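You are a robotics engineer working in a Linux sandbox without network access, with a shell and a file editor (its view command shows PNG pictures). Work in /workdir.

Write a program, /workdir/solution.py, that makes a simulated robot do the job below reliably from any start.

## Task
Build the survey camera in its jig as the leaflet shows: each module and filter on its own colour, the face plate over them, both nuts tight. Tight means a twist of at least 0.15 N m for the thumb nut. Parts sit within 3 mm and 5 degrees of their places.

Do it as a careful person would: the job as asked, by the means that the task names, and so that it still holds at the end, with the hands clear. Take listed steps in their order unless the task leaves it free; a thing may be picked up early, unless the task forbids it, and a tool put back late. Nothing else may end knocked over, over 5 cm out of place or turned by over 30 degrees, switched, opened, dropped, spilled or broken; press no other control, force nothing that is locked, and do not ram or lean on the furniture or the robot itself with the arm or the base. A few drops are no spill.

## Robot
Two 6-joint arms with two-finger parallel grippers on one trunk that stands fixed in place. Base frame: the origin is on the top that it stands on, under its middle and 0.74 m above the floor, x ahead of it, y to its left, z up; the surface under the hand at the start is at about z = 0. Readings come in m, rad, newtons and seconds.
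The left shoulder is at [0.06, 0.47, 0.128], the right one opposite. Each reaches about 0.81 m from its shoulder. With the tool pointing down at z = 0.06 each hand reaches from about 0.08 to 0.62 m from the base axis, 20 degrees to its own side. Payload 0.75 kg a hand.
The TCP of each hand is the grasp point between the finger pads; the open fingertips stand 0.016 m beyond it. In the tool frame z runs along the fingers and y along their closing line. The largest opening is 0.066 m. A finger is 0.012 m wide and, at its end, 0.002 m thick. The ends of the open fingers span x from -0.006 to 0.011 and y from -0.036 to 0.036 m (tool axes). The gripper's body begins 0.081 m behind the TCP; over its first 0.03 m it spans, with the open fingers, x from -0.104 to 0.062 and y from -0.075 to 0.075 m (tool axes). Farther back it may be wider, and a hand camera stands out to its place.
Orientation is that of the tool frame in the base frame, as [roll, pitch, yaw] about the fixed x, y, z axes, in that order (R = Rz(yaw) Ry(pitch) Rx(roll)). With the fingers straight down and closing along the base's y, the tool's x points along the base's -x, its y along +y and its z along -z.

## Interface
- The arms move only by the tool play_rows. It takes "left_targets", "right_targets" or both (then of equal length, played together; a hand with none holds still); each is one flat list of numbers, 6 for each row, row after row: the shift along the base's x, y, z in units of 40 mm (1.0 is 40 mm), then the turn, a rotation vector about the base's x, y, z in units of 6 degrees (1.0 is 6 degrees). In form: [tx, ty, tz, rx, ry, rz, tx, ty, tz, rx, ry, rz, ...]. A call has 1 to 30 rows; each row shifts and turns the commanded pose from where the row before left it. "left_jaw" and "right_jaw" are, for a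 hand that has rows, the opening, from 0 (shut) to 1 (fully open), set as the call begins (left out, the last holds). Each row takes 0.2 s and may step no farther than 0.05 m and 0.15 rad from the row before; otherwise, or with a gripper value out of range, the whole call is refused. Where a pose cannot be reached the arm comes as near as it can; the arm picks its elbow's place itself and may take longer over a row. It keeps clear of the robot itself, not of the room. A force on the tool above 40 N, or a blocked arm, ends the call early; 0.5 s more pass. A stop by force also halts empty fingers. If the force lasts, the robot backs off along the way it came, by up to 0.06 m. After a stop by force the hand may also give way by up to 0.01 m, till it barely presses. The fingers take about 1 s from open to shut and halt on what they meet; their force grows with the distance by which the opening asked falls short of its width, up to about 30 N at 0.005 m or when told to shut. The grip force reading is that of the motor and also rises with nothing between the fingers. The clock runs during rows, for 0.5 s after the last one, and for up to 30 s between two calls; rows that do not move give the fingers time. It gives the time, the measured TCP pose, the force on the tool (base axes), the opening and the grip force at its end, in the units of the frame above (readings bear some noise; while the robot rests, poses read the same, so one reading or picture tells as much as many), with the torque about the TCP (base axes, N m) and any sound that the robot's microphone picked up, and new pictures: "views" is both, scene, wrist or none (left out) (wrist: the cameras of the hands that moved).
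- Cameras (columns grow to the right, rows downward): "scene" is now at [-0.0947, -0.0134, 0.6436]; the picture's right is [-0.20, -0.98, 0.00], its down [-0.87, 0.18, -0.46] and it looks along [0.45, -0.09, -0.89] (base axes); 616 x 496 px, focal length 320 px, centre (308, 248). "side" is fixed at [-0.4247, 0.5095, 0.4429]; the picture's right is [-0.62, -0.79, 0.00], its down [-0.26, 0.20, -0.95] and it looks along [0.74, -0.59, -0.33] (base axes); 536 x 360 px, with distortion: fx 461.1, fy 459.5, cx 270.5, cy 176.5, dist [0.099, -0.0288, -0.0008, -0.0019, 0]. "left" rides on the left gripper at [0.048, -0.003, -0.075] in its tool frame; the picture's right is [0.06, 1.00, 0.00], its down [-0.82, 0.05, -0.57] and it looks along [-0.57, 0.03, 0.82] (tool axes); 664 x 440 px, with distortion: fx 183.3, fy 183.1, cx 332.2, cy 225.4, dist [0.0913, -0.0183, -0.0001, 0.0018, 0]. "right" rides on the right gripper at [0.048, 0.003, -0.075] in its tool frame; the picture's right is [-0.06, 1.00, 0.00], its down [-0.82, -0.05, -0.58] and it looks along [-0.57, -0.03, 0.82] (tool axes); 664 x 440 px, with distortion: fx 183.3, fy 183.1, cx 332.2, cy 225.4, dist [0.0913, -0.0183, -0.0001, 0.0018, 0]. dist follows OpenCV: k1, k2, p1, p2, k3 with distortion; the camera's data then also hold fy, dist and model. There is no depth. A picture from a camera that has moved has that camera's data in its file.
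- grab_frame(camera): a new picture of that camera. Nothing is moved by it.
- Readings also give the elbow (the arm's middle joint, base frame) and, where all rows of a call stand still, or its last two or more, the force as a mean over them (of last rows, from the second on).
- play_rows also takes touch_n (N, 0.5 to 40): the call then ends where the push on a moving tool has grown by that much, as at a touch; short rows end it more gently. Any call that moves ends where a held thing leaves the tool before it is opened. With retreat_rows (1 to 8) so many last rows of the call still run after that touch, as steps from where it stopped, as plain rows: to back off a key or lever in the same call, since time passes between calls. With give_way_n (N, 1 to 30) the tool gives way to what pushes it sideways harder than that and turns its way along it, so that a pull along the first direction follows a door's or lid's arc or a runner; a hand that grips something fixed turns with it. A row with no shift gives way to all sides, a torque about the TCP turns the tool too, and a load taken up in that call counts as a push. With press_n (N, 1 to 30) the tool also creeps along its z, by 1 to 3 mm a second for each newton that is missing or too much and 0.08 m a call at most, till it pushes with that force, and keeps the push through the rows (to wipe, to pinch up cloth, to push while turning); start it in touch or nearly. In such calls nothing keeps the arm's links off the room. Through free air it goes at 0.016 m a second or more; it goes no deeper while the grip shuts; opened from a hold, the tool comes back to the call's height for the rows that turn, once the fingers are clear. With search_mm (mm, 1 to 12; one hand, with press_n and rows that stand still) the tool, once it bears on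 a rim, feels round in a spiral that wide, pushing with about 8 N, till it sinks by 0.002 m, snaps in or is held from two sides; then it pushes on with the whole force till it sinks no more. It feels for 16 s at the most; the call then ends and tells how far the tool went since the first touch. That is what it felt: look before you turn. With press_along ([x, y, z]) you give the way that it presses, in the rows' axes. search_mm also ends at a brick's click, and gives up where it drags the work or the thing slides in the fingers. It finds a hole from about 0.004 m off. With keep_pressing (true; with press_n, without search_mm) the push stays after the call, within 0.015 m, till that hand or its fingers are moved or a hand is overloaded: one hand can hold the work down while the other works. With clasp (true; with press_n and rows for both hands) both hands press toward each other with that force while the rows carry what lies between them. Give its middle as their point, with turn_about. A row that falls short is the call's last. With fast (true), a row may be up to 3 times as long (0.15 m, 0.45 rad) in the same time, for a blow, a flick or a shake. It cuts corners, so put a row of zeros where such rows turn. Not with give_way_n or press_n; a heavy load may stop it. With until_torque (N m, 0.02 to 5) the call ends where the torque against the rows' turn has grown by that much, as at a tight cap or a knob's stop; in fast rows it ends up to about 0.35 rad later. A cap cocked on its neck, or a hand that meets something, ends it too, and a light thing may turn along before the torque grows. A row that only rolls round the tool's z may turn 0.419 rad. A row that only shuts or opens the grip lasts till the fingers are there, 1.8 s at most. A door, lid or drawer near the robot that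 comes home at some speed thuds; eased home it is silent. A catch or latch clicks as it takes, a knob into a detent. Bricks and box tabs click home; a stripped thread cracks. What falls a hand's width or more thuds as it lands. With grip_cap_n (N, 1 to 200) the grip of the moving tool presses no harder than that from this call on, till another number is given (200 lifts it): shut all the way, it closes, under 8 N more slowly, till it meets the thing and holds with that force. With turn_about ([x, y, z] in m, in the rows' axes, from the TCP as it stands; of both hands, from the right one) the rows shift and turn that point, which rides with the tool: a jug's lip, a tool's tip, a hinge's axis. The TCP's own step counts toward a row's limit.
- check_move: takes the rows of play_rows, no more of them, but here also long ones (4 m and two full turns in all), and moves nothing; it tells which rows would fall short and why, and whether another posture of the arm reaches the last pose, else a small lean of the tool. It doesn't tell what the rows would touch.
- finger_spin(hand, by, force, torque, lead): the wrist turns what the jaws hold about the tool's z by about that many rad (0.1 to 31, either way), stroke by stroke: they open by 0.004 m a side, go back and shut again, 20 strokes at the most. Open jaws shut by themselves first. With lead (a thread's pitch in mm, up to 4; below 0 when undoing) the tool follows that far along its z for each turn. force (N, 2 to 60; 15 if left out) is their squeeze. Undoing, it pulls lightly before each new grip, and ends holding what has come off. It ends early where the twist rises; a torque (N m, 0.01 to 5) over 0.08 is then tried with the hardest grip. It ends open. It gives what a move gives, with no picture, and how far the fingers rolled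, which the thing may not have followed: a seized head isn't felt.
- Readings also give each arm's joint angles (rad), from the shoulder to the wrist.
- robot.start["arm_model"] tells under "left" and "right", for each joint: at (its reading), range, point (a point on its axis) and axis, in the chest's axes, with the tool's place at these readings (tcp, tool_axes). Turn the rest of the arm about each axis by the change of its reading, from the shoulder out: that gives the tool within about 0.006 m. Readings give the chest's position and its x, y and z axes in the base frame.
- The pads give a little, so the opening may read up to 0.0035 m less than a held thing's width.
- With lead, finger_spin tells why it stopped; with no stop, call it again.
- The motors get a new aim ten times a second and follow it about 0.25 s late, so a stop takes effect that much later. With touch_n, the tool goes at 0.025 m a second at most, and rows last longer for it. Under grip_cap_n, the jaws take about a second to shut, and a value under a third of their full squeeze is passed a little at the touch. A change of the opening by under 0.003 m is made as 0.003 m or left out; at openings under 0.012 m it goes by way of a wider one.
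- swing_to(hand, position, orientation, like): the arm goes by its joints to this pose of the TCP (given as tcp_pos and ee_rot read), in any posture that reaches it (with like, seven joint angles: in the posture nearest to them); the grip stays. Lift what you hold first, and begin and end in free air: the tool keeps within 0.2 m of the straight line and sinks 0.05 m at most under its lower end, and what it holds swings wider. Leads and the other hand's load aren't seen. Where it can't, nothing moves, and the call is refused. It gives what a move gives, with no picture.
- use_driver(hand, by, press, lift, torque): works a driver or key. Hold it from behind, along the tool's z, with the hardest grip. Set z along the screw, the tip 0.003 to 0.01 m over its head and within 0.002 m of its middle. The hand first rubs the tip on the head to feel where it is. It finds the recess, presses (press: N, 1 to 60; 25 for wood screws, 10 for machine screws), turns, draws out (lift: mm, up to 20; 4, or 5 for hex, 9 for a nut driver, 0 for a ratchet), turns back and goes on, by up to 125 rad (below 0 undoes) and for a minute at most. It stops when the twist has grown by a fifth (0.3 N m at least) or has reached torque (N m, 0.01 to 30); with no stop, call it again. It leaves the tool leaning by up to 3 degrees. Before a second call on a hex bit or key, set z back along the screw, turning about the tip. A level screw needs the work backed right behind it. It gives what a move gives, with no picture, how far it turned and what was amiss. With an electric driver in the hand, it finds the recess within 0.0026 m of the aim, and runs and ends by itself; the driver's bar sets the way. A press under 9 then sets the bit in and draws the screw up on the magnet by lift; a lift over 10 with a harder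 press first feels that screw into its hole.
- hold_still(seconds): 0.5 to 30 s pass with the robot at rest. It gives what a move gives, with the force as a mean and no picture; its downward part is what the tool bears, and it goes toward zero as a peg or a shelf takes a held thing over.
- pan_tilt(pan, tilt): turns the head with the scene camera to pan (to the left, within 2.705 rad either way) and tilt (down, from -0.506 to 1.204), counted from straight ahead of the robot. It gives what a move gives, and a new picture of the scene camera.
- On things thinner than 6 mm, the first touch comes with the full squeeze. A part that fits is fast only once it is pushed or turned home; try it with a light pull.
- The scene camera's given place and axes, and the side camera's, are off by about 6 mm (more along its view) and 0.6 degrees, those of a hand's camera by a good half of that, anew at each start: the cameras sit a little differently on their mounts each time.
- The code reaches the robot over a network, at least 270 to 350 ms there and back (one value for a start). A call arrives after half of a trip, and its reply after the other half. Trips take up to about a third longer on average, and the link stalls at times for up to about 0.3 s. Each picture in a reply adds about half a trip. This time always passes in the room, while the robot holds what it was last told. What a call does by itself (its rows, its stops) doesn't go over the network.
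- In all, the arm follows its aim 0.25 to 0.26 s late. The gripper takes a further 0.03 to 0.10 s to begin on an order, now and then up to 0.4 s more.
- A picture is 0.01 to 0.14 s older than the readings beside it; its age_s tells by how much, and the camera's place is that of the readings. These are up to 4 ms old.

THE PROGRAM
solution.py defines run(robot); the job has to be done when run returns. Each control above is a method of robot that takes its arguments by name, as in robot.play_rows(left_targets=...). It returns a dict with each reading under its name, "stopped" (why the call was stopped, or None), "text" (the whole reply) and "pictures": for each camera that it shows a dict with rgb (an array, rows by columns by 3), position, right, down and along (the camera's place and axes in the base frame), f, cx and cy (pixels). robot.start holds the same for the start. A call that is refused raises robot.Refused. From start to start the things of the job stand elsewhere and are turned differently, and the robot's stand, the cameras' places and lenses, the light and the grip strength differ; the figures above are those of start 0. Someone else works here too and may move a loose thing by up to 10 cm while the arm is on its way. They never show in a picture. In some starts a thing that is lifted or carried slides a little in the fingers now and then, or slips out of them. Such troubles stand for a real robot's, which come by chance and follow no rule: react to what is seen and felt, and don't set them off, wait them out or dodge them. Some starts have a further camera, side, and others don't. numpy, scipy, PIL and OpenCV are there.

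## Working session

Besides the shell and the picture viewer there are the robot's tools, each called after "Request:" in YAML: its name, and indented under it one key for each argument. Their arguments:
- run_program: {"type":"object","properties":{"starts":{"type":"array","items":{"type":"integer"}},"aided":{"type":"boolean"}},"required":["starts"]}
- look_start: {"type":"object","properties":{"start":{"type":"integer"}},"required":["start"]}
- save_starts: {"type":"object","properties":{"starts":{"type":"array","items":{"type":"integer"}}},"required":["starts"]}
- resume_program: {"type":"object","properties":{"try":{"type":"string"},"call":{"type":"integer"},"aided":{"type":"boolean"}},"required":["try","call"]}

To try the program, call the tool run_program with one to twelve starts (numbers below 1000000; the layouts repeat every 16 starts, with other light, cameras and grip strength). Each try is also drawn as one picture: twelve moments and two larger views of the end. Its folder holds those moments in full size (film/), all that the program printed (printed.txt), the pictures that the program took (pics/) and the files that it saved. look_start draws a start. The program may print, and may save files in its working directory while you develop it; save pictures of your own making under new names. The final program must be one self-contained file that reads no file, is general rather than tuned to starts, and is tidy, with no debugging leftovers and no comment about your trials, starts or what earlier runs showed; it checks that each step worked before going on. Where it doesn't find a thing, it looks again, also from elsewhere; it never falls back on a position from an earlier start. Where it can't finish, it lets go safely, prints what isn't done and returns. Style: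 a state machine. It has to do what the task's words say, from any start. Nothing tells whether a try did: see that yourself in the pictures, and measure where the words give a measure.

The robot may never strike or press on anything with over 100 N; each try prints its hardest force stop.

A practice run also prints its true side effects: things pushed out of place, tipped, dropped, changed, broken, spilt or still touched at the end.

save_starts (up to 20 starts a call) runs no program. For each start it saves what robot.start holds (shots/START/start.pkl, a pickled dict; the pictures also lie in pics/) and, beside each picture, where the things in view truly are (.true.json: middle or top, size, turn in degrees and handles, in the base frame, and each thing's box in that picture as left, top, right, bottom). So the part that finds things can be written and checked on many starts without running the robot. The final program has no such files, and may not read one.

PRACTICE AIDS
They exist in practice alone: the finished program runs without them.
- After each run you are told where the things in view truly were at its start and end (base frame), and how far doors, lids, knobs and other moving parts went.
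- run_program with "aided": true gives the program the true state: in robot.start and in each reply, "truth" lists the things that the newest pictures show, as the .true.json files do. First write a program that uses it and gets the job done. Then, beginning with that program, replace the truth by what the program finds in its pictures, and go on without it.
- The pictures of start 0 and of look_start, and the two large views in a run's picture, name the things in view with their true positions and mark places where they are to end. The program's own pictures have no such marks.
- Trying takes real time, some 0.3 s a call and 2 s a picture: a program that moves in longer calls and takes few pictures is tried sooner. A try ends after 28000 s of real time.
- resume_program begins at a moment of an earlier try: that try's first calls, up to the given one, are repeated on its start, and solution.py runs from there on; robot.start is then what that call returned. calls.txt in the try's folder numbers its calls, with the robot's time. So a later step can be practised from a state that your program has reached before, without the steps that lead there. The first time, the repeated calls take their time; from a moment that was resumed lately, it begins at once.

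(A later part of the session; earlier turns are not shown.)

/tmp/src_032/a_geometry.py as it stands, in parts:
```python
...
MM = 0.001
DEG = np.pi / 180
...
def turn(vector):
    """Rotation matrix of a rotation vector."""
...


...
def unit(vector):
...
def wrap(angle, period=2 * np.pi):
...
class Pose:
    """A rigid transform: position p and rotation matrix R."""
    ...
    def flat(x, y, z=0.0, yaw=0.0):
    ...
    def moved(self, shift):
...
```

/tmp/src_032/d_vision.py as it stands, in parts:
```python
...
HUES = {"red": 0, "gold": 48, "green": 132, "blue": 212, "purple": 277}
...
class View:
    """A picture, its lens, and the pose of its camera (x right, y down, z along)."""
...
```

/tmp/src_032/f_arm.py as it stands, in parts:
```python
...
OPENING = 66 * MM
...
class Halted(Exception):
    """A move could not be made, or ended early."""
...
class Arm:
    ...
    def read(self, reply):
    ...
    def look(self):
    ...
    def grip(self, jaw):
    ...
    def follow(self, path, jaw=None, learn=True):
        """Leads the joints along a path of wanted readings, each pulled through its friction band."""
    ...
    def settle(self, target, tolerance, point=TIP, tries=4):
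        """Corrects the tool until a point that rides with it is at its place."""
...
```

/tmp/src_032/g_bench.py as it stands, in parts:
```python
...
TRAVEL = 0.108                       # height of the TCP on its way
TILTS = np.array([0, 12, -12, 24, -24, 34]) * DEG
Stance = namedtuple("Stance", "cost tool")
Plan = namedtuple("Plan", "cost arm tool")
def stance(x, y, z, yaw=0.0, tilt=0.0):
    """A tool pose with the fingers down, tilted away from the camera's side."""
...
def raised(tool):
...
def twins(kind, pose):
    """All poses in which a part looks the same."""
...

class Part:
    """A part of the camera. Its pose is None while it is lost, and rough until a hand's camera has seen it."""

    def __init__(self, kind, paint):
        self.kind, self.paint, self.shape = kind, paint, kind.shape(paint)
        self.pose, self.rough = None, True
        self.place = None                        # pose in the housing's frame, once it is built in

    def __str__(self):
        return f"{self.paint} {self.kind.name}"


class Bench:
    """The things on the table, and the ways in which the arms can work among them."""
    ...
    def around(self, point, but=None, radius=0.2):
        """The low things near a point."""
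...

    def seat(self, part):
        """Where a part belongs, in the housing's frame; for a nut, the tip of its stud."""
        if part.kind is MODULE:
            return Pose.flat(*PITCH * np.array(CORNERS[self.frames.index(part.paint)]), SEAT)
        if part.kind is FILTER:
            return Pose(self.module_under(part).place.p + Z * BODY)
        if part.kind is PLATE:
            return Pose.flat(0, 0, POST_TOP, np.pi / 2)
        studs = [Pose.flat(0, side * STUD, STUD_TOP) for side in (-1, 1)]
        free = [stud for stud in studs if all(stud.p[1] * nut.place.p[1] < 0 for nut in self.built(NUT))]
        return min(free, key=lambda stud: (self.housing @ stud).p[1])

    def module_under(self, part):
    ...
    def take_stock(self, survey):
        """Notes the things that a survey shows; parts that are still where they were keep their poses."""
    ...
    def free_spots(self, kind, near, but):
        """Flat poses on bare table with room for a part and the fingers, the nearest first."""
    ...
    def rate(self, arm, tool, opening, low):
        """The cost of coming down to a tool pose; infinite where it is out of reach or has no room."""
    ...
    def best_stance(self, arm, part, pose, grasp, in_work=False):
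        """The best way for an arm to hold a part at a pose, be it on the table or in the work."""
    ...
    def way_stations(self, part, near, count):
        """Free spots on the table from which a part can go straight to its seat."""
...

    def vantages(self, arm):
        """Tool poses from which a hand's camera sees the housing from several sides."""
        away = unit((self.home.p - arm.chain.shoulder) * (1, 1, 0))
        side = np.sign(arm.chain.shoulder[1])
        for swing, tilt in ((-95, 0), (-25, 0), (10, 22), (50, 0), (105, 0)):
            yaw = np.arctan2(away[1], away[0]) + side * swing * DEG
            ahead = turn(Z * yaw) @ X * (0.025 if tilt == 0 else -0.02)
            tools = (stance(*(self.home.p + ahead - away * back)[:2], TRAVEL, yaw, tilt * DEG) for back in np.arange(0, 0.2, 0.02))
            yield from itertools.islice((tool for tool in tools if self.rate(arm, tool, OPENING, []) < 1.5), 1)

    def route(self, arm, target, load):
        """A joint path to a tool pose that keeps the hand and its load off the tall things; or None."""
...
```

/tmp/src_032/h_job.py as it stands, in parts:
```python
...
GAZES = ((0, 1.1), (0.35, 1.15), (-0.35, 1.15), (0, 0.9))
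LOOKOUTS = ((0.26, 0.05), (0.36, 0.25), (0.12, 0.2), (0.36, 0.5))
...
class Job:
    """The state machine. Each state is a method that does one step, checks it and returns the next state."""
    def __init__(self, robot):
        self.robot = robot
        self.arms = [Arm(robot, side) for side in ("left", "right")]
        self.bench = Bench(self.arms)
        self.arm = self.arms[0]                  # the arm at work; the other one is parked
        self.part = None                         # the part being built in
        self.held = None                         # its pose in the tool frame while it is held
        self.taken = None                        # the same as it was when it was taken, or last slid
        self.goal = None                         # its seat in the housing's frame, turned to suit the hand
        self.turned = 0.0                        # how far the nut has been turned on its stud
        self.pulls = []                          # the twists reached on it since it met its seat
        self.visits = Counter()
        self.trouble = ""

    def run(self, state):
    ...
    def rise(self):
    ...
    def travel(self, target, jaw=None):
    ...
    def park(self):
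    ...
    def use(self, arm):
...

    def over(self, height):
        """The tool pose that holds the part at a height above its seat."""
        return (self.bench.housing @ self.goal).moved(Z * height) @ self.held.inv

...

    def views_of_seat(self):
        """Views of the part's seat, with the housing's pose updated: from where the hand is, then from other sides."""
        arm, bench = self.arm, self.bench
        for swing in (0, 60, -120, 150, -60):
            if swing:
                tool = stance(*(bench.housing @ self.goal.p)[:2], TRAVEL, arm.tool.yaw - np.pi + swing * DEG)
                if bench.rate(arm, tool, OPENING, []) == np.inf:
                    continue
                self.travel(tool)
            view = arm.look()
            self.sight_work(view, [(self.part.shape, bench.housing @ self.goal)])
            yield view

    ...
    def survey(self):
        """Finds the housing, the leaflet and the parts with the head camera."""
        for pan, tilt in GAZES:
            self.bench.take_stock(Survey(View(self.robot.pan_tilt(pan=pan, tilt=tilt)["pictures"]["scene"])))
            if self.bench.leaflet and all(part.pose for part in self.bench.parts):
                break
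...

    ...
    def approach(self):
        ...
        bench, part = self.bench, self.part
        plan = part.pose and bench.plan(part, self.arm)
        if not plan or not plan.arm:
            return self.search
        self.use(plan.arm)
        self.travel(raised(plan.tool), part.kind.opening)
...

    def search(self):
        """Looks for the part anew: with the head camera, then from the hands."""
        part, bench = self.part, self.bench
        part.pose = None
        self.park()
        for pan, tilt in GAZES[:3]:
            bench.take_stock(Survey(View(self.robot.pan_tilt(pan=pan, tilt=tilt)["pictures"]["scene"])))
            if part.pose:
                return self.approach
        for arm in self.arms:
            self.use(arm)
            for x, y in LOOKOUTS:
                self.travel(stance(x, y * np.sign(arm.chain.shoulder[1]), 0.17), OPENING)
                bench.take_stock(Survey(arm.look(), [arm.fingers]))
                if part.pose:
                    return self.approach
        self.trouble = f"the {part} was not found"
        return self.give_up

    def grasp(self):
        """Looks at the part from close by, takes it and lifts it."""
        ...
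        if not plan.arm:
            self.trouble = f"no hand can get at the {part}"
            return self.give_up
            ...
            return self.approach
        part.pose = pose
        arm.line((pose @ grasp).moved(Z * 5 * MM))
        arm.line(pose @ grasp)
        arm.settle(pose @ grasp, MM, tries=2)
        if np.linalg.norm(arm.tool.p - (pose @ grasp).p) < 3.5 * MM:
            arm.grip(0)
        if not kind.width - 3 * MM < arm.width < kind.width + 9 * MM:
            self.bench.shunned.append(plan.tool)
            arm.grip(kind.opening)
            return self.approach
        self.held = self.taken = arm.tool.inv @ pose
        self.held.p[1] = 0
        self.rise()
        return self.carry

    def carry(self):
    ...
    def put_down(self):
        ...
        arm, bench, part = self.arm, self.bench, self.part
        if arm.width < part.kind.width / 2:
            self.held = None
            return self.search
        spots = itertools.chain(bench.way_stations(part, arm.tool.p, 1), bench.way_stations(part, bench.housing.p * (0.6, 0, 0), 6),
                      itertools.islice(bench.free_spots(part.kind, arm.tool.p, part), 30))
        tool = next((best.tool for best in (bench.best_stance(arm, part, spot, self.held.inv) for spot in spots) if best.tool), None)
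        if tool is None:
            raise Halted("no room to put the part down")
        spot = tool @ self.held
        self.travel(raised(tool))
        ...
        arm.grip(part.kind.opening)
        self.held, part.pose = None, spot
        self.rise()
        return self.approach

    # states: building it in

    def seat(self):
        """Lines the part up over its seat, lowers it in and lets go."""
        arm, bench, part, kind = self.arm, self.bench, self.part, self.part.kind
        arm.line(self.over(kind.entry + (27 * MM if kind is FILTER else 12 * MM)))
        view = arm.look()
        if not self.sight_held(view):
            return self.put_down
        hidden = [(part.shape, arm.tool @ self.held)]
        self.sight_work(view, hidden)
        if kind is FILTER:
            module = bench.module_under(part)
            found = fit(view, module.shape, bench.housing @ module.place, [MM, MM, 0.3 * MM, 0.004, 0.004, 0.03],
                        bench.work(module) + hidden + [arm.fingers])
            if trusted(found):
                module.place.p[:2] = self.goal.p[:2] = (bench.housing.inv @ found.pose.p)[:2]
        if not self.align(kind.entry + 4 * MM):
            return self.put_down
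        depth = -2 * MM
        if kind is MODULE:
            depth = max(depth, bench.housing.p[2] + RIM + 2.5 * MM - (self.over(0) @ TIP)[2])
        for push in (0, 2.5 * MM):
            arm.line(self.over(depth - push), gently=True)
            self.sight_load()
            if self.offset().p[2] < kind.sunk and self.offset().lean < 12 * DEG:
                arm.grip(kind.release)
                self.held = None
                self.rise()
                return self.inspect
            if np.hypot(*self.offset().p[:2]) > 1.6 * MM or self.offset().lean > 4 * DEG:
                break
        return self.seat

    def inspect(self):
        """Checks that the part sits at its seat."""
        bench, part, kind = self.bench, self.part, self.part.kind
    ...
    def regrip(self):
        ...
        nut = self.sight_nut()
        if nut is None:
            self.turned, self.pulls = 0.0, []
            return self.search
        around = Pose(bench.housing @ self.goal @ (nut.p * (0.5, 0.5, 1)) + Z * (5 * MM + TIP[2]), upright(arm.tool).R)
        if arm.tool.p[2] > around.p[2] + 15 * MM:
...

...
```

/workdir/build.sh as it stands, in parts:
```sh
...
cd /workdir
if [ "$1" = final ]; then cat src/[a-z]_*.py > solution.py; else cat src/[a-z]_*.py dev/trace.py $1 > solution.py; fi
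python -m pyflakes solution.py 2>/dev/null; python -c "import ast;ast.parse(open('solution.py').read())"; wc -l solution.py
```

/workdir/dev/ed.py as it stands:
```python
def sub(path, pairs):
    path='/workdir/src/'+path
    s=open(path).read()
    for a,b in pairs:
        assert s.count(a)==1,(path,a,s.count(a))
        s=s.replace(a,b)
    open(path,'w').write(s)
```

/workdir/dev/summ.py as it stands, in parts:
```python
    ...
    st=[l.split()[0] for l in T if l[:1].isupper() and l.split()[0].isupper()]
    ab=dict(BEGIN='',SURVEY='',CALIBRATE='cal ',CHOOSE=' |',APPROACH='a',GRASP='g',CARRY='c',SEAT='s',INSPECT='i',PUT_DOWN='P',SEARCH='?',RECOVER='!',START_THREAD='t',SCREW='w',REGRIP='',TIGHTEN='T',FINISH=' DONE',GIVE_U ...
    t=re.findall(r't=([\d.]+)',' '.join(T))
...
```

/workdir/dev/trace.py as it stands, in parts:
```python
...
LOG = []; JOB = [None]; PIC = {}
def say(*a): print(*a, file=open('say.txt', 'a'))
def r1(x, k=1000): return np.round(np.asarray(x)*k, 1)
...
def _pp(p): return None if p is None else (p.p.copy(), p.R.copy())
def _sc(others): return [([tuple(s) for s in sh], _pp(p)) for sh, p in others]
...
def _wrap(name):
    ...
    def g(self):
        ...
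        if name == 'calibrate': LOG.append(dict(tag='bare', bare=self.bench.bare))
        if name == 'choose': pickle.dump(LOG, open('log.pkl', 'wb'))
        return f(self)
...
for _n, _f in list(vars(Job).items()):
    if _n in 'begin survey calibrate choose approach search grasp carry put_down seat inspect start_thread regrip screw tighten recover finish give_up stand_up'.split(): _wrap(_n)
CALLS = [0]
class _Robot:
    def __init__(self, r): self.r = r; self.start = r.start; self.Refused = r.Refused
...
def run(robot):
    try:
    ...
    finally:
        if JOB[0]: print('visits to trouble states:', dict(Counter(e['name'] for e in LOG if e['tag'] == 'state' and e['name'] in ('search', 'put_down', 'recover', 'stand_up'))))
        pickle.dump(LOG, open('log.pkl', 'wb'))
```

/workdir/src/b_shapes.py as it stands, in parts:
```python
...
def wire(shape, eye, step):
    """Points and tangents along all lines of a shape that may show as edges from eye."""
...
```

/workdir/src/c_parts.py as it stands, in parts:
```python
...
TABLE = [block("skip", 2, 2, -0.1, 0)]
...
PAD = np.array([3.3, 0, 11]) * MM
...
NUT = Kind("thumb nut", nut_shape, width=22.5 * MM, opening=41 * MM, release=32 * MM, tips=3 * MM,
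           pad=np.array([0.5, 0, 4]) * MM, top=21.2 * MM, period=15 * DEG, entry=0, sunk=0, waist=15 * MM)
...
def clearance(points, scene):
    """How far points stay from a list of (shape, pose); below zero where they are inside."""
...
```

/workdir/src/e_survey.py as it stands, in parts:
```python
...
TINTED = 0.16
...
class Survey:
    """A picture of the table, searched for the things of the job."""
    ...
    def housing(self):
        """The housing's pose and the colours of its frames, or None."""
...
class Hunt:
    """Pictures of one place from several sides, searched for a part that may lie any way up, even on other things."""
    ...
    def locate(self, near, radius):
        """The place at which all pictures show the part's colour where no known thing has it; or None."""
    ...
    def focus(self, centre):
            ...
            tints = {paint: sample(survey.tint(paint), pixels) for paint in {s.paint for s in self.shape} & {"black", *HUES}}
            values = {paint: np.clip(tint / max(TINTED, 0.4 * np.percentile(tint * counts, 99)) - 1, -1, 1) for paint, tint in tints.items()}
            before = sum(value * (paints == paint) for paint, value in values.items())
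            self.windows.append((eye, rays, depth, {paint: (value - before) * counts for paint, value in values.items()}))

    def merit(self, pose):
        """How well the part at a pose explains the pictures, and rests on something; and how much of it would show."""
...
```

View /workdir/view/top.png

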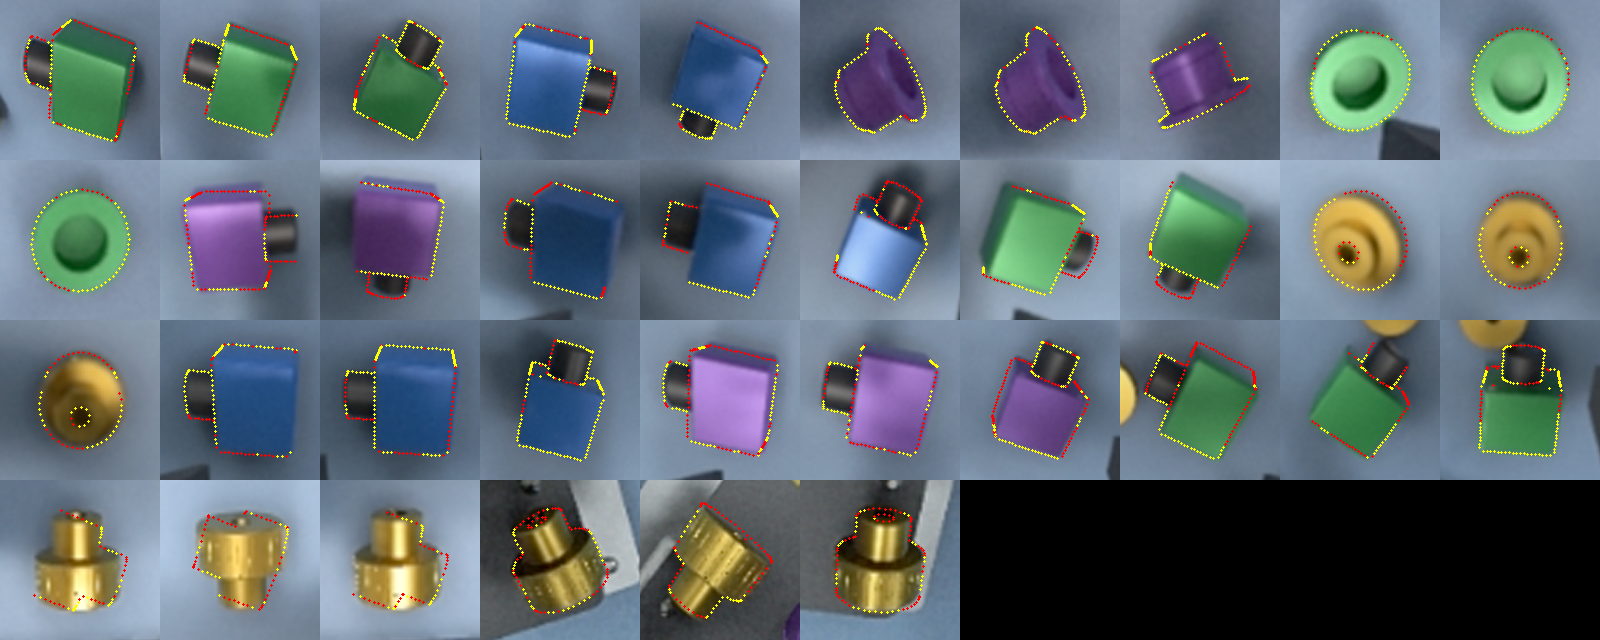

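```bash
cd /workdir/dev && python - <<'EOF'
from ed import sub
sub('e_survey.py',[
('''            values = {paint: np.clip(tint / max(TINTED, 0.4 * np.percentile(tint * counts, 99)) - 1, -1, 1) for paint, tint in tints.items()}
''','''            levels = {paint: 0.2 if paint in HUES else max(TINTED, 0.4 * np.percentile(tints[paint] * counts, 99)) for paint in tints}
            values = {paint: np.clip(tints[paint] / levels[paint] - 1, -1, 1) for paint in tints}
'''),
])
sub('g_bench.py',[
('''Stance = namedtuple''','''MOST_TILT = 50 * DEG
Stance = namedtuple'''),
('''class Part:
''','''def landings(shape, held):
    """Tool poses over a spot at which a held part just touches it: upright, or leaning to spare the tool's tilt."""
    tool = held.inv
    tilt = np.arccos(np.clip(-tool.R[2, 2], -1, 1))
    for kept in np.arange(min(tilt, MOST_TILT), min(tilt, 15 * DEG) - 1e-6, -7 * DEG):
        lean = Pose(R=turn(unit(np.cross(Z, tool.R[:, 2])) * (tilt - kept)))
        yield (lean @ tool).moved(-Z * (lean @ wire(shape, Z, 3 * MM)[0])[:, 2].min())


def odd_grasps(kind, pose):
    """Tool poses, each with its cost, for a part that lies any way up; those from its top's side are cheaper."""
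    axis = pose.R[:, 2]
    lines = [turn(axis * yaw) @ pose.R[:, 1] for yaw in np.arange(4) * 90 * DEG]
    if kind.period < 30 * DEG:
        level = unit(np.cross(Z, axis + 1e-6 * X))
        lines = [turn(axis * yaw) @ level for yaw in np.arange(12) * 30 * DEG]
    for line, tilt, lift in itertools.product(lines, np.arange(-48, 49, 8) * DEG, np.arange(0, 10, 3) * MM):
        fingers = turn(line * tilt) @ unit(line * line[2] - Z)
        R = np.c_[np.cross(line, fingers), line, fingers]
        left_over = max(0, np.arccos(np.clip(-fingers @ axis, -1, 1)) - MOST_TILT + 5 * DEG)
        if abs(line[2]) < 0.7 and left_over < 115 * DEG:
            cost = left_over / (6 * DEG) + abs(tilt) / (16 * DEG) + lift / (3 * MM) + 6 * abs(line[2])
            yield Stance(cost, Pose(pose @ (Z * kind.waist) + Z * lift - R @ PAD, R))


class Part:
'''),
('''    def vantages(self, arm):
''','''    def rescue(self, part):
        """How to pick up a part that has fallen over, or on top of something."""
        low, best = self.around(part.pose.p, part) + [(TABLE, Pose((0, 0, -MM)))], Plan(np.inf, None, None)
        for grasp in sorted(odd_grasps(part.kind, part.pose), key=lambda grasp: grasp.cost):
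            for arm in self.arms:
                if grasp.cost < best.cost:
                    cost = grasp.cost + self.rate(arm, grasp.tool, part.kind.opening, low)
                    best = Plan(cost, arm, grasp.tool) if cost < best.cost else best
        return best

    def outlooks(self, arm, place):
        """Tool poses from which a hand's camera sees a place from three sides."""
        away = place - arm.chain.shoulder
        yaws = np.arctan2(away[1], away[0]) + np.array([115, 0, -115, 60, -60, 180]) * DEG
        tools = [stance(*(place - turn(Z * yaw) @ X * 0.05)[:2], max(TRAVEL, place[2] + 0.08), yaw) for yaw in yaws]
        return [tool for tool in tools if self.rate(arm, tool, OPENING, []) < np.inf][:3]

    def vantages(self, arm):
'''),
])
sub('h_job.py',[
('''        self.visits = Counter()
        self.trouble = ""
''','''        self.misses = 0                          # searches since the part was last seen
        self.visits = Counter()
        self.trouble = ""
'''),
('''    def search(self):
        """Looks for the part anew: with the head camera, then from the hands."""
        part, bench = self.part, self.bench
        part.pose = None
        self.park()
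        for pan, tilt in GAZES[:3]:
            bench.take_stock(Survey(View(self.robot.pan_tilt(pan=pan, tilt=tilt)["pictures"]["scene"])))
            if part.pose:
                return self.approach
        for arm in self.arms:
            self.use(arm)
            for x, y in LOOKOUTS:
                self.travel(stance(x, y * np.sign(arm.chain.shoulder[1]), 0.17), OPENING)
                bench.take_stock(Survey(arm.look(), [arm.fingers]))
                if part.pose:
                    return self.approach
        self.trouble = f"the {part} was not found"
        return self.give_up

''',''),
('''        if arm.width < part.kind.width / 2:
            self.held = None
            return self.search
        spots = itertools.chain(bench.way_stations(part, arm.tool.p, 1), bench.way_stations(part, bench.housing.p * (0.6, 0, 0), 6),
                      itertools.islice(bench.free_spots(part.kind, arm.tool.p, part), 30))
        tool = next((best.tool for best in (bench.best_stance(arm, part, spot, self.held.inv) for spot in spots) if best.tool), None)
        if tool is None:
''','''        if arm.width < part.kind.width / 2:
            self.held = None
            return self.search
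        spots = [*bench.way_stations(part, arm.tool.p, 1), *bench.way_stations(part, bench.housing.p * (0.6, 0, 0), 6),
                 *itertools.islice(bench.free_spots(part.kind, arm.tool.p, part), 30)]
        stances = (bench.best_stance(arm, part, spot, grasp) for grasp in landings(part.shape, self.held) for spot in spots)
        tool = next((best.tool for best in stances if best.tool), None)
        if tool is None:
'''),
('''        self.held, part.pose = None, spot
        self.rise()
        return self.approach

''','''        self.held, part.pose = None, spot
        self.rise()
        return self.examine if self.visits[self.retrieve] else self.approach

    # states: a part is not where or as it should be

    def search(self):
        """Looks for the part, each time in another way: with the head camera, on the work, from the hands."""
        part, bench = self.part, self.bench
        part.pose, way = None, self.misses % 3
        self.misses += 1
        if self.misses > 6:
            self.trouble = f"the {part} was not found"
            return self.give_up
        if way == 1:
            part.pose = bench.housing.moved(Z * 0.05)
            return self.examine
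        for survey in self.surveys_from_hands() if way else self.surveys_from_head():
            bench.take_stock(survey)
            if part.pose:
                return self.examine
        return self.search

    def examine(self):
        """Looks from three sides at where the part may be, and finds how it lies."""
        part, bench = self.part, self.bench
        place, surveys = part.pose @ (Z * part.kind.waist), []
        self.use(min(self.arms, key=lambda arm: np.linalg.norm(arm.chain.shoulder - place)))
        for tool in bench.outlooks(self.arm, place):
            self.travel(tool, OPENING)
            surveys.append(Survey(self.arm.look(), [self.arm.fingers]))
        hunt = Hunt(surveys, part.kind, part.paint, bench.around(place, part, 0.3))
        centre = hunt.locate(place, 0.13) if len(surveys) > 1 else None
        if centre is not None and np.linalg.norm(centre - place) > 35 * MM:
            part.pose = Pose(centre - Z * part.kind.waist)
            return self.examine
        pose = None if centre is None else hunt.pose(centre)
        if pose is None:
            return self.search
        self.misses = 0
        off = (bench.housing @ bench.seat(part, pose.p)).inv @ pose
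        if pose.lean < 15 * DEG and np.hypot(*off.p[:2]) < 4 * MM and off.p[2] < 3 * MM and self.visits[self.inspect] < 3:
            self.goal = min(twins(part.kind, bench.seat(part, pose.p)), key=lambda seat: abs(wrap((bench.housing @ seat).yaw - pose.yaw)))
            self.travel(stance(*pose.p[:2], TRAVEL, self.arm.tool.yaw - np.pi))
            return self.regrip if part.kind is NUT else self.inspect
        self.turned, self.pulls = 0.0, []
        if pose.lean < 15 * DEG and pose.p[2] < 4 * MM:
            part.pose = Pose.flat(*pose.p[:2], 0, pose.yaw)
            return self.approach
        part.pose = pose
        return self.retrieve

    def retrieve(self):
        """Takes a fallen part such that it can be set down upright, or at least on its side."""
        part, kind = self.part, self.part.kind
        plan = self.bench.rescue(part)
        if not plan.arm:
            self.trouble = f"no hand can get at the fallen {part}"
            return self.give_up
        self.use(plan.arm)
        self.travel(raised(plan.tool), kind.opening)
        if not self.take(plan.tool, part.pose):
            return self.examine
        return self.put_down

'''),
('''        part.pose = pose
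        arm.line((pose @ grasp).moved(Z * 5 * MM))
        arm.line(pose @ grasp)
        arm.settle(pose @ grasp, MM, tries=2)
        if np.linalg.norm(arm.tool.p - (pose @ grasp).p) < 3.5 * MM:
            arm.grip(0)
        if not kind.width - 3 * MM < arm.width < kind.width + 9 * MM:
            self.bench.shunned.append(plan.tool)
            arm.grip(kind.opening)
            return self.approach
        self.held = self.taken = arm.tool.inv @ pose
        self.held.p[1] = 0
        self.rise()
        return self.carry
''','''        part.pose = pose
        return self.carry if self.take(pose @ grasp, pose) else self.approach
'''),
('''    def over(self, height):
''','''    def take(self, tool, pose):
        """Goes down to a tool pose, grips the part that lies at pose and lifts it; False if the jaws did not close on it."""
        arm, kind = self.arm, self.part.kind
        arm.line(tool.moved(Z * 5 * MM))
        arm.line(tool)
        arm.settle(tool, MM, tries=2)
        if np.linalg.norm(arm.tool.p - tool.p) < 3.5 * MM:
            arm.grip(0)
        if not kind.width - 3 * MM < arm.width < kind.width + 10 * MM:
            self.bench.shunned.append(tool)
            arm.grip(kind.opening)
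            return False
        held = arm.tool.inv @ pose
        self.held = self.taken = held.moved(-Y * (held @ (Z * kind.waist))[1])
        self.rise()
        return True

    def over(self, height):
'''),
('''    def views_of_seat(self):
''','''    def surveys_from_head(self):
        self.park()
        for pan, tilt in GAZES:
            yield Survey(View(self.robot.pan_tilt(pan=pan, tilt=tilt)["pictures"]["scene"]))

    def surveys_from_hands(self):
        for arm in self.arms:
            self.use(arm)
            for x, y in LOOKOUTS:
                self.travel(stance(x, y * np.sign(arm.chain.shoulder[1]), 0.17), OPENING)
                yield Survey(arm.look(), [arm.fingers])

    def views_of_seat(self):
'''),
('''        for pan, tilt in GAZES:
            self.bench.take_stock(Survey(View(self.robot.pan_tilt(pan=pan, tilt=tilt)["pictures"]["scene"])))
''','''        for survey in self.surveys_from_head():
            self.bench.take_stock(survey)
'''),
('''        if nut is None:
            self.turned, self.pulls = 0.0, []
            return self.search
''','''        if nut is None:
            return self.search
'''),
])
sub('g_bench.py',[
('''    def seat(self, part):
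        """Where a part belongs, in the housing's frame; for a nut, the tip of its stud."""
''','''    def seat(self, part, near=-Y):
        """Where a part belongs, in the housing's frame; for a nut, the tip of the nearest free stud."""
'''),
('''        return min(free, key=lambda stud: (self.housing @ stud).p[1])
''','''        return min(free, key=lambda stud: np.linalg.norm((self.housing @ stud).p - near))
'''),
])
EOF
python t3.py | cut -c1-150; grep -n "def rise" -A4 ../src/h_job.py
```

```text
033_start83 green camera module [17, 18, 19] 90 found (91, array([-1.2, -7.3,  0.9]), array([1051., 1135.])) 2.1 4.9s
033_start83 blue camera module [25, 26] 90 found (90, array([-1. , -6.5,  1.4]), array([715., 725.])) 1.3 3.0s
033_start83 purple lens filter [35, 36, 37] 105 found (103, array([-1.1, -7.1, -1. ]), array([828., 845.])) 1.8 1.7s
033_start83 green lens filter [42, 43, 44] 180 found (177, array([ 5.6, -6.3,  0.2]), array([1100., 1107.])) 1.9 1.7s
033_start85 purple camera module [14, 15] 90 found (85, array([ 0.1, -2.5,  1.4]), array([693., 715.])) 1.3 3.2s
033_start85 blue camera module [20, 21, 22] 90 found (90, array([-0.7, -3.9,  1.2]), array([ 940., 1000.])) 1.9 5.3s
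033_start85 green camera module [31, 32] 90 found (82, array([-1.9, -2.9,  1.7]), array([641., 684.])) 1.3 3.6s
033_start85 thumb nut [61, 62, 63] 180 found (177, array([-2.1, -3.1,  0.8]), array([851., 943.])) 2.0 2.8s
033_start86 blue camera module [17, 18, 19] 90 found (92, array([10.8, -2.5,  1.4]), array([1169., 1175.])) 2.0 5.4s
033_start86 purple camera module [24, 25, 26] 90 found (93, array([11.3, -1.2,  1.6]), array([ 987., 1079.])) 2.1 5.4s
033_start86 green camera module [32, 33, 55] 90 found (97, array([12.2, -2.3,  1.6]), array([1009., 1135.])) 2.0 5.3s
028_start56 thumb nut [91, 92, 93] 90 found (86, array([ 6.3, 11.7,  0.9]), array([830., 919.])) 2.0 3.1s
028_start58 thumb nut [81, 82, 83] 90 found (89, array([-3.3, -3.3,  0.1]), array([1612., 1701.])) 2.1 3.2s
65:    def rise(self):
66-        if self.arm.tool.p[2] < TRAVEL - 10 * MM:
67-            self.arm.line(raised(self.arm.tool))
68-
69-    def travel(self, target, jaw=None):
```

```bash
cd /workdir/dev && python - <<'EOF'
from ed import sub
sub('h_job.py',[
('''        plan = part.pose and bench.plan(part, self.arm)
        if not plan or not plan.arm:
            return self.search
''','''        plan = part.pose and bench.plan(part, self.arm)
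        if not plan or not plan.arm:
            return self.search if part.rough else self.retrieve
'''),
('''        if not plan.arm:
            self.trouble = f"no hand can get at the {part}"
            return self.give_up
        self.use(plan.arm)
        arm, grasp''','''        if not plan.arm:
            return self.retrieve
        self.use(plan.arm)
        arm, grasp'''),
('''        self.misses = 0
        off = ''','''        self.misses, part.rough = 0, False
        off = '''),
('''        part.pose, way = None, self.misses % 3
''','''        part.pose, part.rough, way = None, True, self.misses % 3
'''),
('no hand can get at the fallen {part}','no hand can get at the {part}'),
])
s=open('trace.py').read()
s=s.replace("give_up stand_up'.split()","give_up examine retrieve'.split()").replace("'recover', 'stand_up')","'recover', 'retrieve')")
s=s.replace("CALLS = [0]\n","""_hpose, _hloc, _rescue = Hunt.pose, Hunt.locate, Bench.rescue
def hpose(self, centre):
    p = _hpose(self, centre)
    say('     hunt', None if p is None else (r1(p @ (Z*self.points[:, 2].max()/2)), 'lean', round(p.lean/DEG), 'clear', r1(clearance(p @ self.points, self.supports)), np.round(self.merit(p))))
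    LOG.append(dict(tag='hunt', pics=list(range(PIC['n']-len(self.surveys)+1, PIC['n']+1)), part=str(JOB[0].part), known=_sc(self.known), centre=centre, found=_pp(p))); return p
def hloc(self, near, radius):
    c = _hloc(self, near, radius); say('     locate', r1(near), None if c is None else r1(c))
    LOG.append(dict(tag='locate', pics=list(range(PIC['n']-len(self.surveys)+1, PIC['n']+1)), part=str(JOB[0].part), known=_sc(self.known), near=near, centre=c)); return c
def rescue(self, part):
    p = _rescue(self, part); say('     rescue', round(p.cost, 1), p.arm and (p.arm.side, r1(p.tool.p), 'tilt', round(np.arccos(-p.tool.R[2, 2])/DEG), 'to axis', round(np.arccos(-p.tool.R[:, 2] @ part.pose.R[:, 2])/DEG))); return p
Hunt.pose, Hunt.locate, Bench.rescue = hpose, hloc, rescue
CALLS = [0]
""")
s=s.replace("if name == 'choose': pickle","if name in ('choose', 'give_up'): pickle")
open('trace.py','w').write(s)
s=open('summ.py').read().replace("STAND_UP='U'","RETRIEVE='U',EXAMINE='e'"); open('summ.py','w').write(s)
EOF
cat > x_drop2.py <<'EOF'

import random
_carry, DROPPED = Job.carry, []
def carry(self):
    arm, bench, part = self.arm, self.bench, self.part
    if part in DROPPED or random.random() > CHANCE.get(part.kind.name, 1): return _carry(self)
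    DROPPED.append(part)
    best = bench.best_stance(arm, part, bench.housing @ bench.seat(part), self.held.inv, True)
    path = best.tool and bench.route(arm, raised(best.tool), np.zeros((0, 3))) or [arm.q]
    k = min(len(path) - 1, int(random.random() * len(path)))
    if k: arm.follow(path[:k])
    say('  DROP at', k, 'of', len(path), r1(arm.tool.p))
    arm.follow(path[k:k + 1], arm.width + 4 * MM)
    arm.grip(0)
    raise Halted('dropped')
carry.__name__ = 'carry'
Job.carry = carry
CHANCE = {}
EOF
cd .. && ./build.sh dev/x_drop2.py
```

```text
1983 solution.py
```

Request:
run_program:
  starts: [87,88,89,90]
  aided: true

```text
start 87: the program crashed; ended at 86 s after 30 calls; force stops 0; side effects: none; picture: runs/034_start87/film.png
truly, at the start (base frame, m): blue camera module middle [0.382, 0.364, 0.02], turned 126.0 degrees; blue lens filter middle [0.286, -0.304, 0.009], turned 17.0 degrees; green camera module middle [0.38, 0.058, 0.02], turned 2.0 degrees; green lens filter middle [0.263, -0.102, 0.009], turned 28.0 degrees; red camera module middle [0.418, 0.199, 0.02], turned -20.0 degrees; red lens filter middle [0.352, 0.16, 0.009], turned 158.0 degrees; purple camera module middle [0.276, 0.168, 0.02], turned -119.0 degrees; purple lens filter middle [0.322, -0.204, 0.009], turned 146.0 degrees; face plate middle [0.045, -0.153, 0.013], turned -152.0 degrees; thumb nut middle [0.196, 0.296, 0.011], turned 160.0 degrees; thumb nut middle [0.095, 0.248, 0.011], turned -97.0 degrees; tablet computer middle [0.613, -0.5, 0.004], turned -86.0 degrees; torch middle [0.613, 0.54, 0.022], turned -94.0 degrees
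truly, at the end (base frame, m): blue camera module middle [0.382, 0.364, 0.02], turned 126.0 degrees; blue lens filter middle [0.286, -0.304, 0.009], turned 17.0 degrees; green camera module middle [0.38, 0.058, 0.02], turned 2.0 degrees; green lens filter middle [0.263, -0.102, 0.009], turned 28.0 degrees; red camera module middle [0.418, 0.199, 0.02], turned -20.0 degrees; red lens filter middle [0.352, 0.16, 0.009], turned 158.0 degrees; purple camera module middle [0.276, 0.168, 0.02], turned -119.0 degrees; purple lens filter middle [0.322, -0.204, 0.009], turned 146.0 degrees; face plate middle [0.045, -0.153, 0.013], turned -152.0 degrees; thumb nut middle [0.196, 0.296, 0.011], turned 160.0 degrees; thumb nut middle [0.095, 0.248, 0.011], turned -97.0 degrees; torch middle [0.613, 0.54, 0.022], turned -94.0 degrees; camera housing middle [0.238, 0.02, 0.032], turned -90.0 degrees; tablet computer middle [0.613, -0.5, 0.004], turned -86.0 degrees; leaflet middle [0.573, -0.04, 0.133], turned -84.0 degrees
visits to trouble states: {}
Traceback (most recent call last):
  File "solution.py", line 1961, in run
    JOB[0] = Job(_Robot(robot)); LOG.append(dict(tag='start', start={k: v for k, v in robot.start.items() if k != 'pictures'})); JOB[0].run(JOB[0].begin)
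                                                                                                                                 ~~~~~~~~~~^^^^^^^^^^^^^^
  File "solution.py", line 1381, in run
    state = state()
  File "solution.py", line 1931, in g
    return f(self)
  File "solution.py", line 1600, in approach
    pose, merit = self.sight_loose(view, part, 36 * MM)
                  ~~~~~~~~~~~~~~~~^^^^^^^^^^^^^^^^^^^^^
  File "solution.py", line 1491, in sight_loose
    yaws = {MODULE: np.arange(-40, 41, 10), PLATE: (-4, 0, 4)}.get(part.kind, (0,)) if radius > 20 * MM else (0,)
           ^^^^^^^^^^^^^^^^^^^^^^^^^^^^^^^^^^^^^^^^^^^^^^^^^^^
TypeError: unhashable type: 'numpy.ndarray'

start 88: the program crashed; ended at 82 s after 28 calls; force stops 0; side effects: none; picture: runs/034_start88/film.png
truly, at the start (base frame, m): blue camera module middle [0.296, 0.213, 0.02], turned -125.0 degrees; blue lens filter middle [0.357, -0.131, 0.009], turned 92.0 degrees; green camera module middle [0.309, 0.298, 0.02], turned -106.0 degrees; green lens filter middle [0.397, 0.025, 0.009], turned 44.0 degrees; red camera module middle [0.185, 0.047, 0.02], turned 90.0 degrees; red lens filter middle [0.47, -0.023, 0.009], turned 0.0 degrees; purple camera module middle [0.083, 0.255, 0.02], turned 140.0 degrees; purple lens filter middle [0.149, -0.222, 0.009], turned 126.0 degrees; face plate middle [0.346, -0.387, 0.013], turned -24.0 degrees; thumb nut middle [0.285, 0.142, 0.011], turned -81.0 degrees; thumb nut middle [0.207, 0.226, 0.011], turned -16.0 degrees; camera housing middle [0.288, 0.02, 0.032], turned -90.0 degrees; leaflet middle [0.614, -0.061, 0.133], turned -95.0 degrees; torch middle [0.663, 0.54, 0.022], turned -94.0 degrees
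truly, at the end (base frame, m): blue camera module middle [0.296, 0.213, 0.02], turned -125.0 degrees; blue lens filter middle [0.357, -0.131, 0.009], turned 92.0 degrees; green camera module middle [0.309, 0.298, 0.02], turned -106.0 degrees; green lens filter middle [0.397, 0.025, 0.009], turned 44.0 degrees; red camera module middle [0.185, 0.047, 0.02], turned 90.0 degrees; red lens filter middle [0.47, -0.023, 0.009], turned 0.0 degrees; purple camera module middle [0.083, 0.255, 0.02], turned 140.0 degrees; purple lens filter middle [0.149, -0.222, 0.009], turned 126.0 degrees; face plate middle [0.346, -0.387, 0.013], turned -24.0 degrees; thumb nut middle [0.285, 0.142, 0.011], turned -81.0 degrees; thumb nut middle [0.207, 0.226, 0.011], turned -16.0 degrees; camera housing middle [0.288, 0.02, 0.032], turned -90.0 degrees; torch middle [0.663, 0.54, 0.022], turned -94.0 degrees; tablet computer middle [0.663, -0.5, 0.004], turned -86.0 degrees
visits to trouble states: {}
Traceback (most recent call last):
  File "solution.py", line 1961, in run
    JOB[0] = Job(_Robot(robot)); LOG.append(dict(tag='start', start={k: v for k, v in robot.start.items() if k != 'pictures'})); JOB[0].run(JOB[0].begin)
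                                                                                                                                 ~~~~~~~~~~^^^^^^^^^^^^^^
  File "solution.py", line 1381, in run
    state = state()
  File "solution.py", line 1931, in g
    return f(self)
  File "solution.py", line 1600, in approach
    pose, merit = self.sight_loose(view, part, 36 * MM)
                  ~~~~~~~~~~~~~~~~^^^^^^^^^^^^^^^^^^^^^
  File "solution.py", line 1491, in sight_loose
    yaws = {MODULE: np.arange(-40, 41, 10), PLATE: (-4, 0, 4)}.get(part.kind, (0,)) if radius > 20 * MM else (0,)
           ^^^^^^^^^^^^^^^^^^^^^^^^^^^^^^^^^^^^^^^^^^^^^^^^^^^
TypeError: unhashable type: 'numpy.ndarray'

start 89: the program crashed; ended at 89 s after 29 calls; force stops 0; side effects: none; picture: runs/034_start89/film.png
truly, at the start (base frame, m): blue camera module middle [0.4, 0.108, 0.02], turned 99.0 degrees; blue lens filter middle [0.164, 0.084, 0.009], turned 86.0 degrees; green camera module middle [0.334, 0.272, 0.02], turned -77.0 degrees; green lens filter middle [0.264, -0.184, 0.009], turned 44.0 degrees; red camera module middle [0.319, 0.181, 0.02], turned -162.0 degrees; red lens filter middle [0.213, -0.101, 0.009], turned -151.0 degrees; purple camera module middle [0.415, 0.302, 0.02], turned 29.0 degrees; purple lens filter middle [0.273, -0.106, 0.009], turned 5.0 degrees; face plate middle [0.276, -0.393, 0.013], turned 170.0 degrees; thumb nut middle [0.196, 0.167, 0.011], turned -120.0 degrees; thumb nut middle [0.396, 0.179, 0.011], turned 171.0 degrees; camera housing middle [0.288, 0.02, 0.032], turned -90.0 degrees; leaflet middle [0.635, -0.096, 0.133], turned -103.0 degrees
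truly, at the end (base frame, m): blue camera module middle [0.4, 0.108, 0.02], turned 99.0 degrees; blue lens filter middle [0.164, 0.084, 0.009], turned 86.0 degrees; green camera module middle [0.334, 0.272, 0.02], turned -77.0 degrees; green lens filter middle [0.264, -0.184, 0.009], turned 44.0 degrees; red camera module middle [0.319, 0.181, 0.02], turned -162.0 degrees; red lens filter middle [0.213, -0.101, 0.009], turned -151.0 degrees; purple camera module middle [0.415, 0.302, 0.02], turned 29.0 degrees; purple lens filter middle [0.273, -0.106, 0.009], turned 5.0 degrees; face plate middle [0.276, -0.393, 0.013], turned 170.0 degrees; thumb nut middle [0.196, 0.167, 0.011], turned -120.0 degrees; thumb nut middle [0.396, 0.179, 0.011], turned 171.0 degrees; camera housing middle [0.288, 0.02, 0.032], turned -90.0 degrees; torch middle [0.663, 0.54, 0.022], turned -94.0 degrees; tablet computer middle [0.663, -0.5, 0.004], turned -86.0 degrees
visits to trouble states: {}
Traceback (most recent call last):
  File "solution.py", line 1961, in run
    JOB[0] = Job(_Robot(robot)); LOG.append(dict(tag='start', start={k: v for k, v in robot.start.items() if k != 'pictures'})); JOB[0].run(JOB[0].begin)
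                                                                                                                                 ~~~~~~~~~~^^^^^^^^^^^^^^
  File "solution.py", line 1381, in run
    state = state()
  File "solution.py", line 1931, in g
    return f(self)
  File "solution.py", line 1600, in approach
    pose, merit = self.sight_loose(view, part, 36 * MM)
                  ~~~~~~~~~~~~~~~~^^^^^^^^^^^^^^^^^^^^^
  File "solution.py", line 1491, in sight_loose
    yaws = {MODULE: np.arange(-40, 41, 10), PLATE: (-4, 0, 4)}.get(part.kind, (0,)) if radius > 20 * MM else (0,)
           ^^^^^^^^^^^^^^^^^^^^^^^^^^^^^^^^^^^^^^^^^^^^^^^^^^^
TypeError: unhashable type: 'numpy.ndarray'

start 90: the program crashed; ended at 89 s after 30 calls; force stops 0; side effects: none; picture: runs/034_start90/film.png
truly, at the start (base frame, m): blue camera module middle [0.3, 0.259, 0.02], turned -95.0 degrees; blue lens filter middle [0.186, 0.109, 0.009], turned -63.0 degrees; green camera module middle [0.45, 0.226, 0.02], turned -87.0 degrees; green lens filter middle [0.321, -0.047, 0.009], turned -144.0 degrees; red camera module middle [0.435, 0.123, 0.02], turned -3.0 degrees; red lens filter middle [0.1, -0.052, 0.009], turned 82.0 degrees; purple camera module middle [0.424, 0.454, 0.02], turned -165.0 degrees; purple lens filter middle [0.074, -0.182, 0.009], turned -10.0 degrees; face plate middle [0.392, -0.271, 0.013], turned -116.0 degrees; thumb nut middle [0.026, 0.314, 0.011], turned 121.0 degrees; thumb nut middle [0.236, 0.265, 0.011], turned -95.0 degrees; camera housing middle [0.288, 0.07, 0.032], turned -90.0 degrees; leaflet middle [0.613, -0.037, 0.133], turned -97.0 degrees
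truly, at the end (base frame, m): blue camera module middle [0.3, 0.259, 0.02], turned -95.0 degrees; blue lens filter middle [0.186, 0.109, 0.009], turned -63.0 degrees; green camera module middle [0.45, 0.226, 0.02], turned -87.0 degrees; green lens filter middle [0.321, -0.047, 0.009], turned -144.0 degrees; red camera module middle [0.435, 0.123, 0.02], turned -3.0 degrees; red lens filter middle [0.1, -0.052, 0.009], turned 82.0 degrees; purple camera module middle [0.424, 0.454, 0.02], turned -165.0 degrees; purple lens filter middle [0.074, -0.182, 0.009], turned -10.0 degrees; face plate middle [0.392, -0.271, 0.013], turned -116.0 degrees; thumb nut middle [0.026, 0.314, 0.011], turned 121.0 degrees; thumb nut middle [0.236, 0.265, 0.011], turned -95.0 degrees; torch middle [0.663, 0.59, 0.022], turned -94.0 degrees; camera housing middle [0.288, 0.07, 0.032], turned -90.0 degrees; tablet computer middle [0.663, -0.45, 0.004], turned -86.0 degrees
visits to trouble states: {}
Traceback (most recent call last):
  File "solution.py", line 1961, in run
    JOB[0] = Job(_Robot(robot)); LOG.append(dict(tag='start', start={k: v for k, v in robot.start.items() if k != 'pictures'})); JOB[0].run(JOB[0].begin)
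                                                                                                                                 ~~~~~~~~~~^^^^^^^^^^^^^^
  File "solution.py", line 1381, in run
    state = state()
  File "solution.py", line 1931, in g
    return f(self)
  File "solution.py", line 1600, in approach
    pose, merit = self.sight_loose(view, part, 36 * MM)
                  ~~~~~~~~~~~~~~~~^^^^^^^^^^^^^^^^^^^^^
  File "solution.py", line 1491, in sight_loose
    yaws = {MODULE: np.arange(-40, 41, 10), PLATE: (-4, 0, 4)}.get(part.kind, (0,)) if radius > 20 * MM else (0,)
           ^^^^^^^^^^^^^^^^^^^^^^^^^^^^^^^^^^^^^^^^^^^^^^^^^^^
TypeError: unhashable type: 'numpy.ndarray'
```

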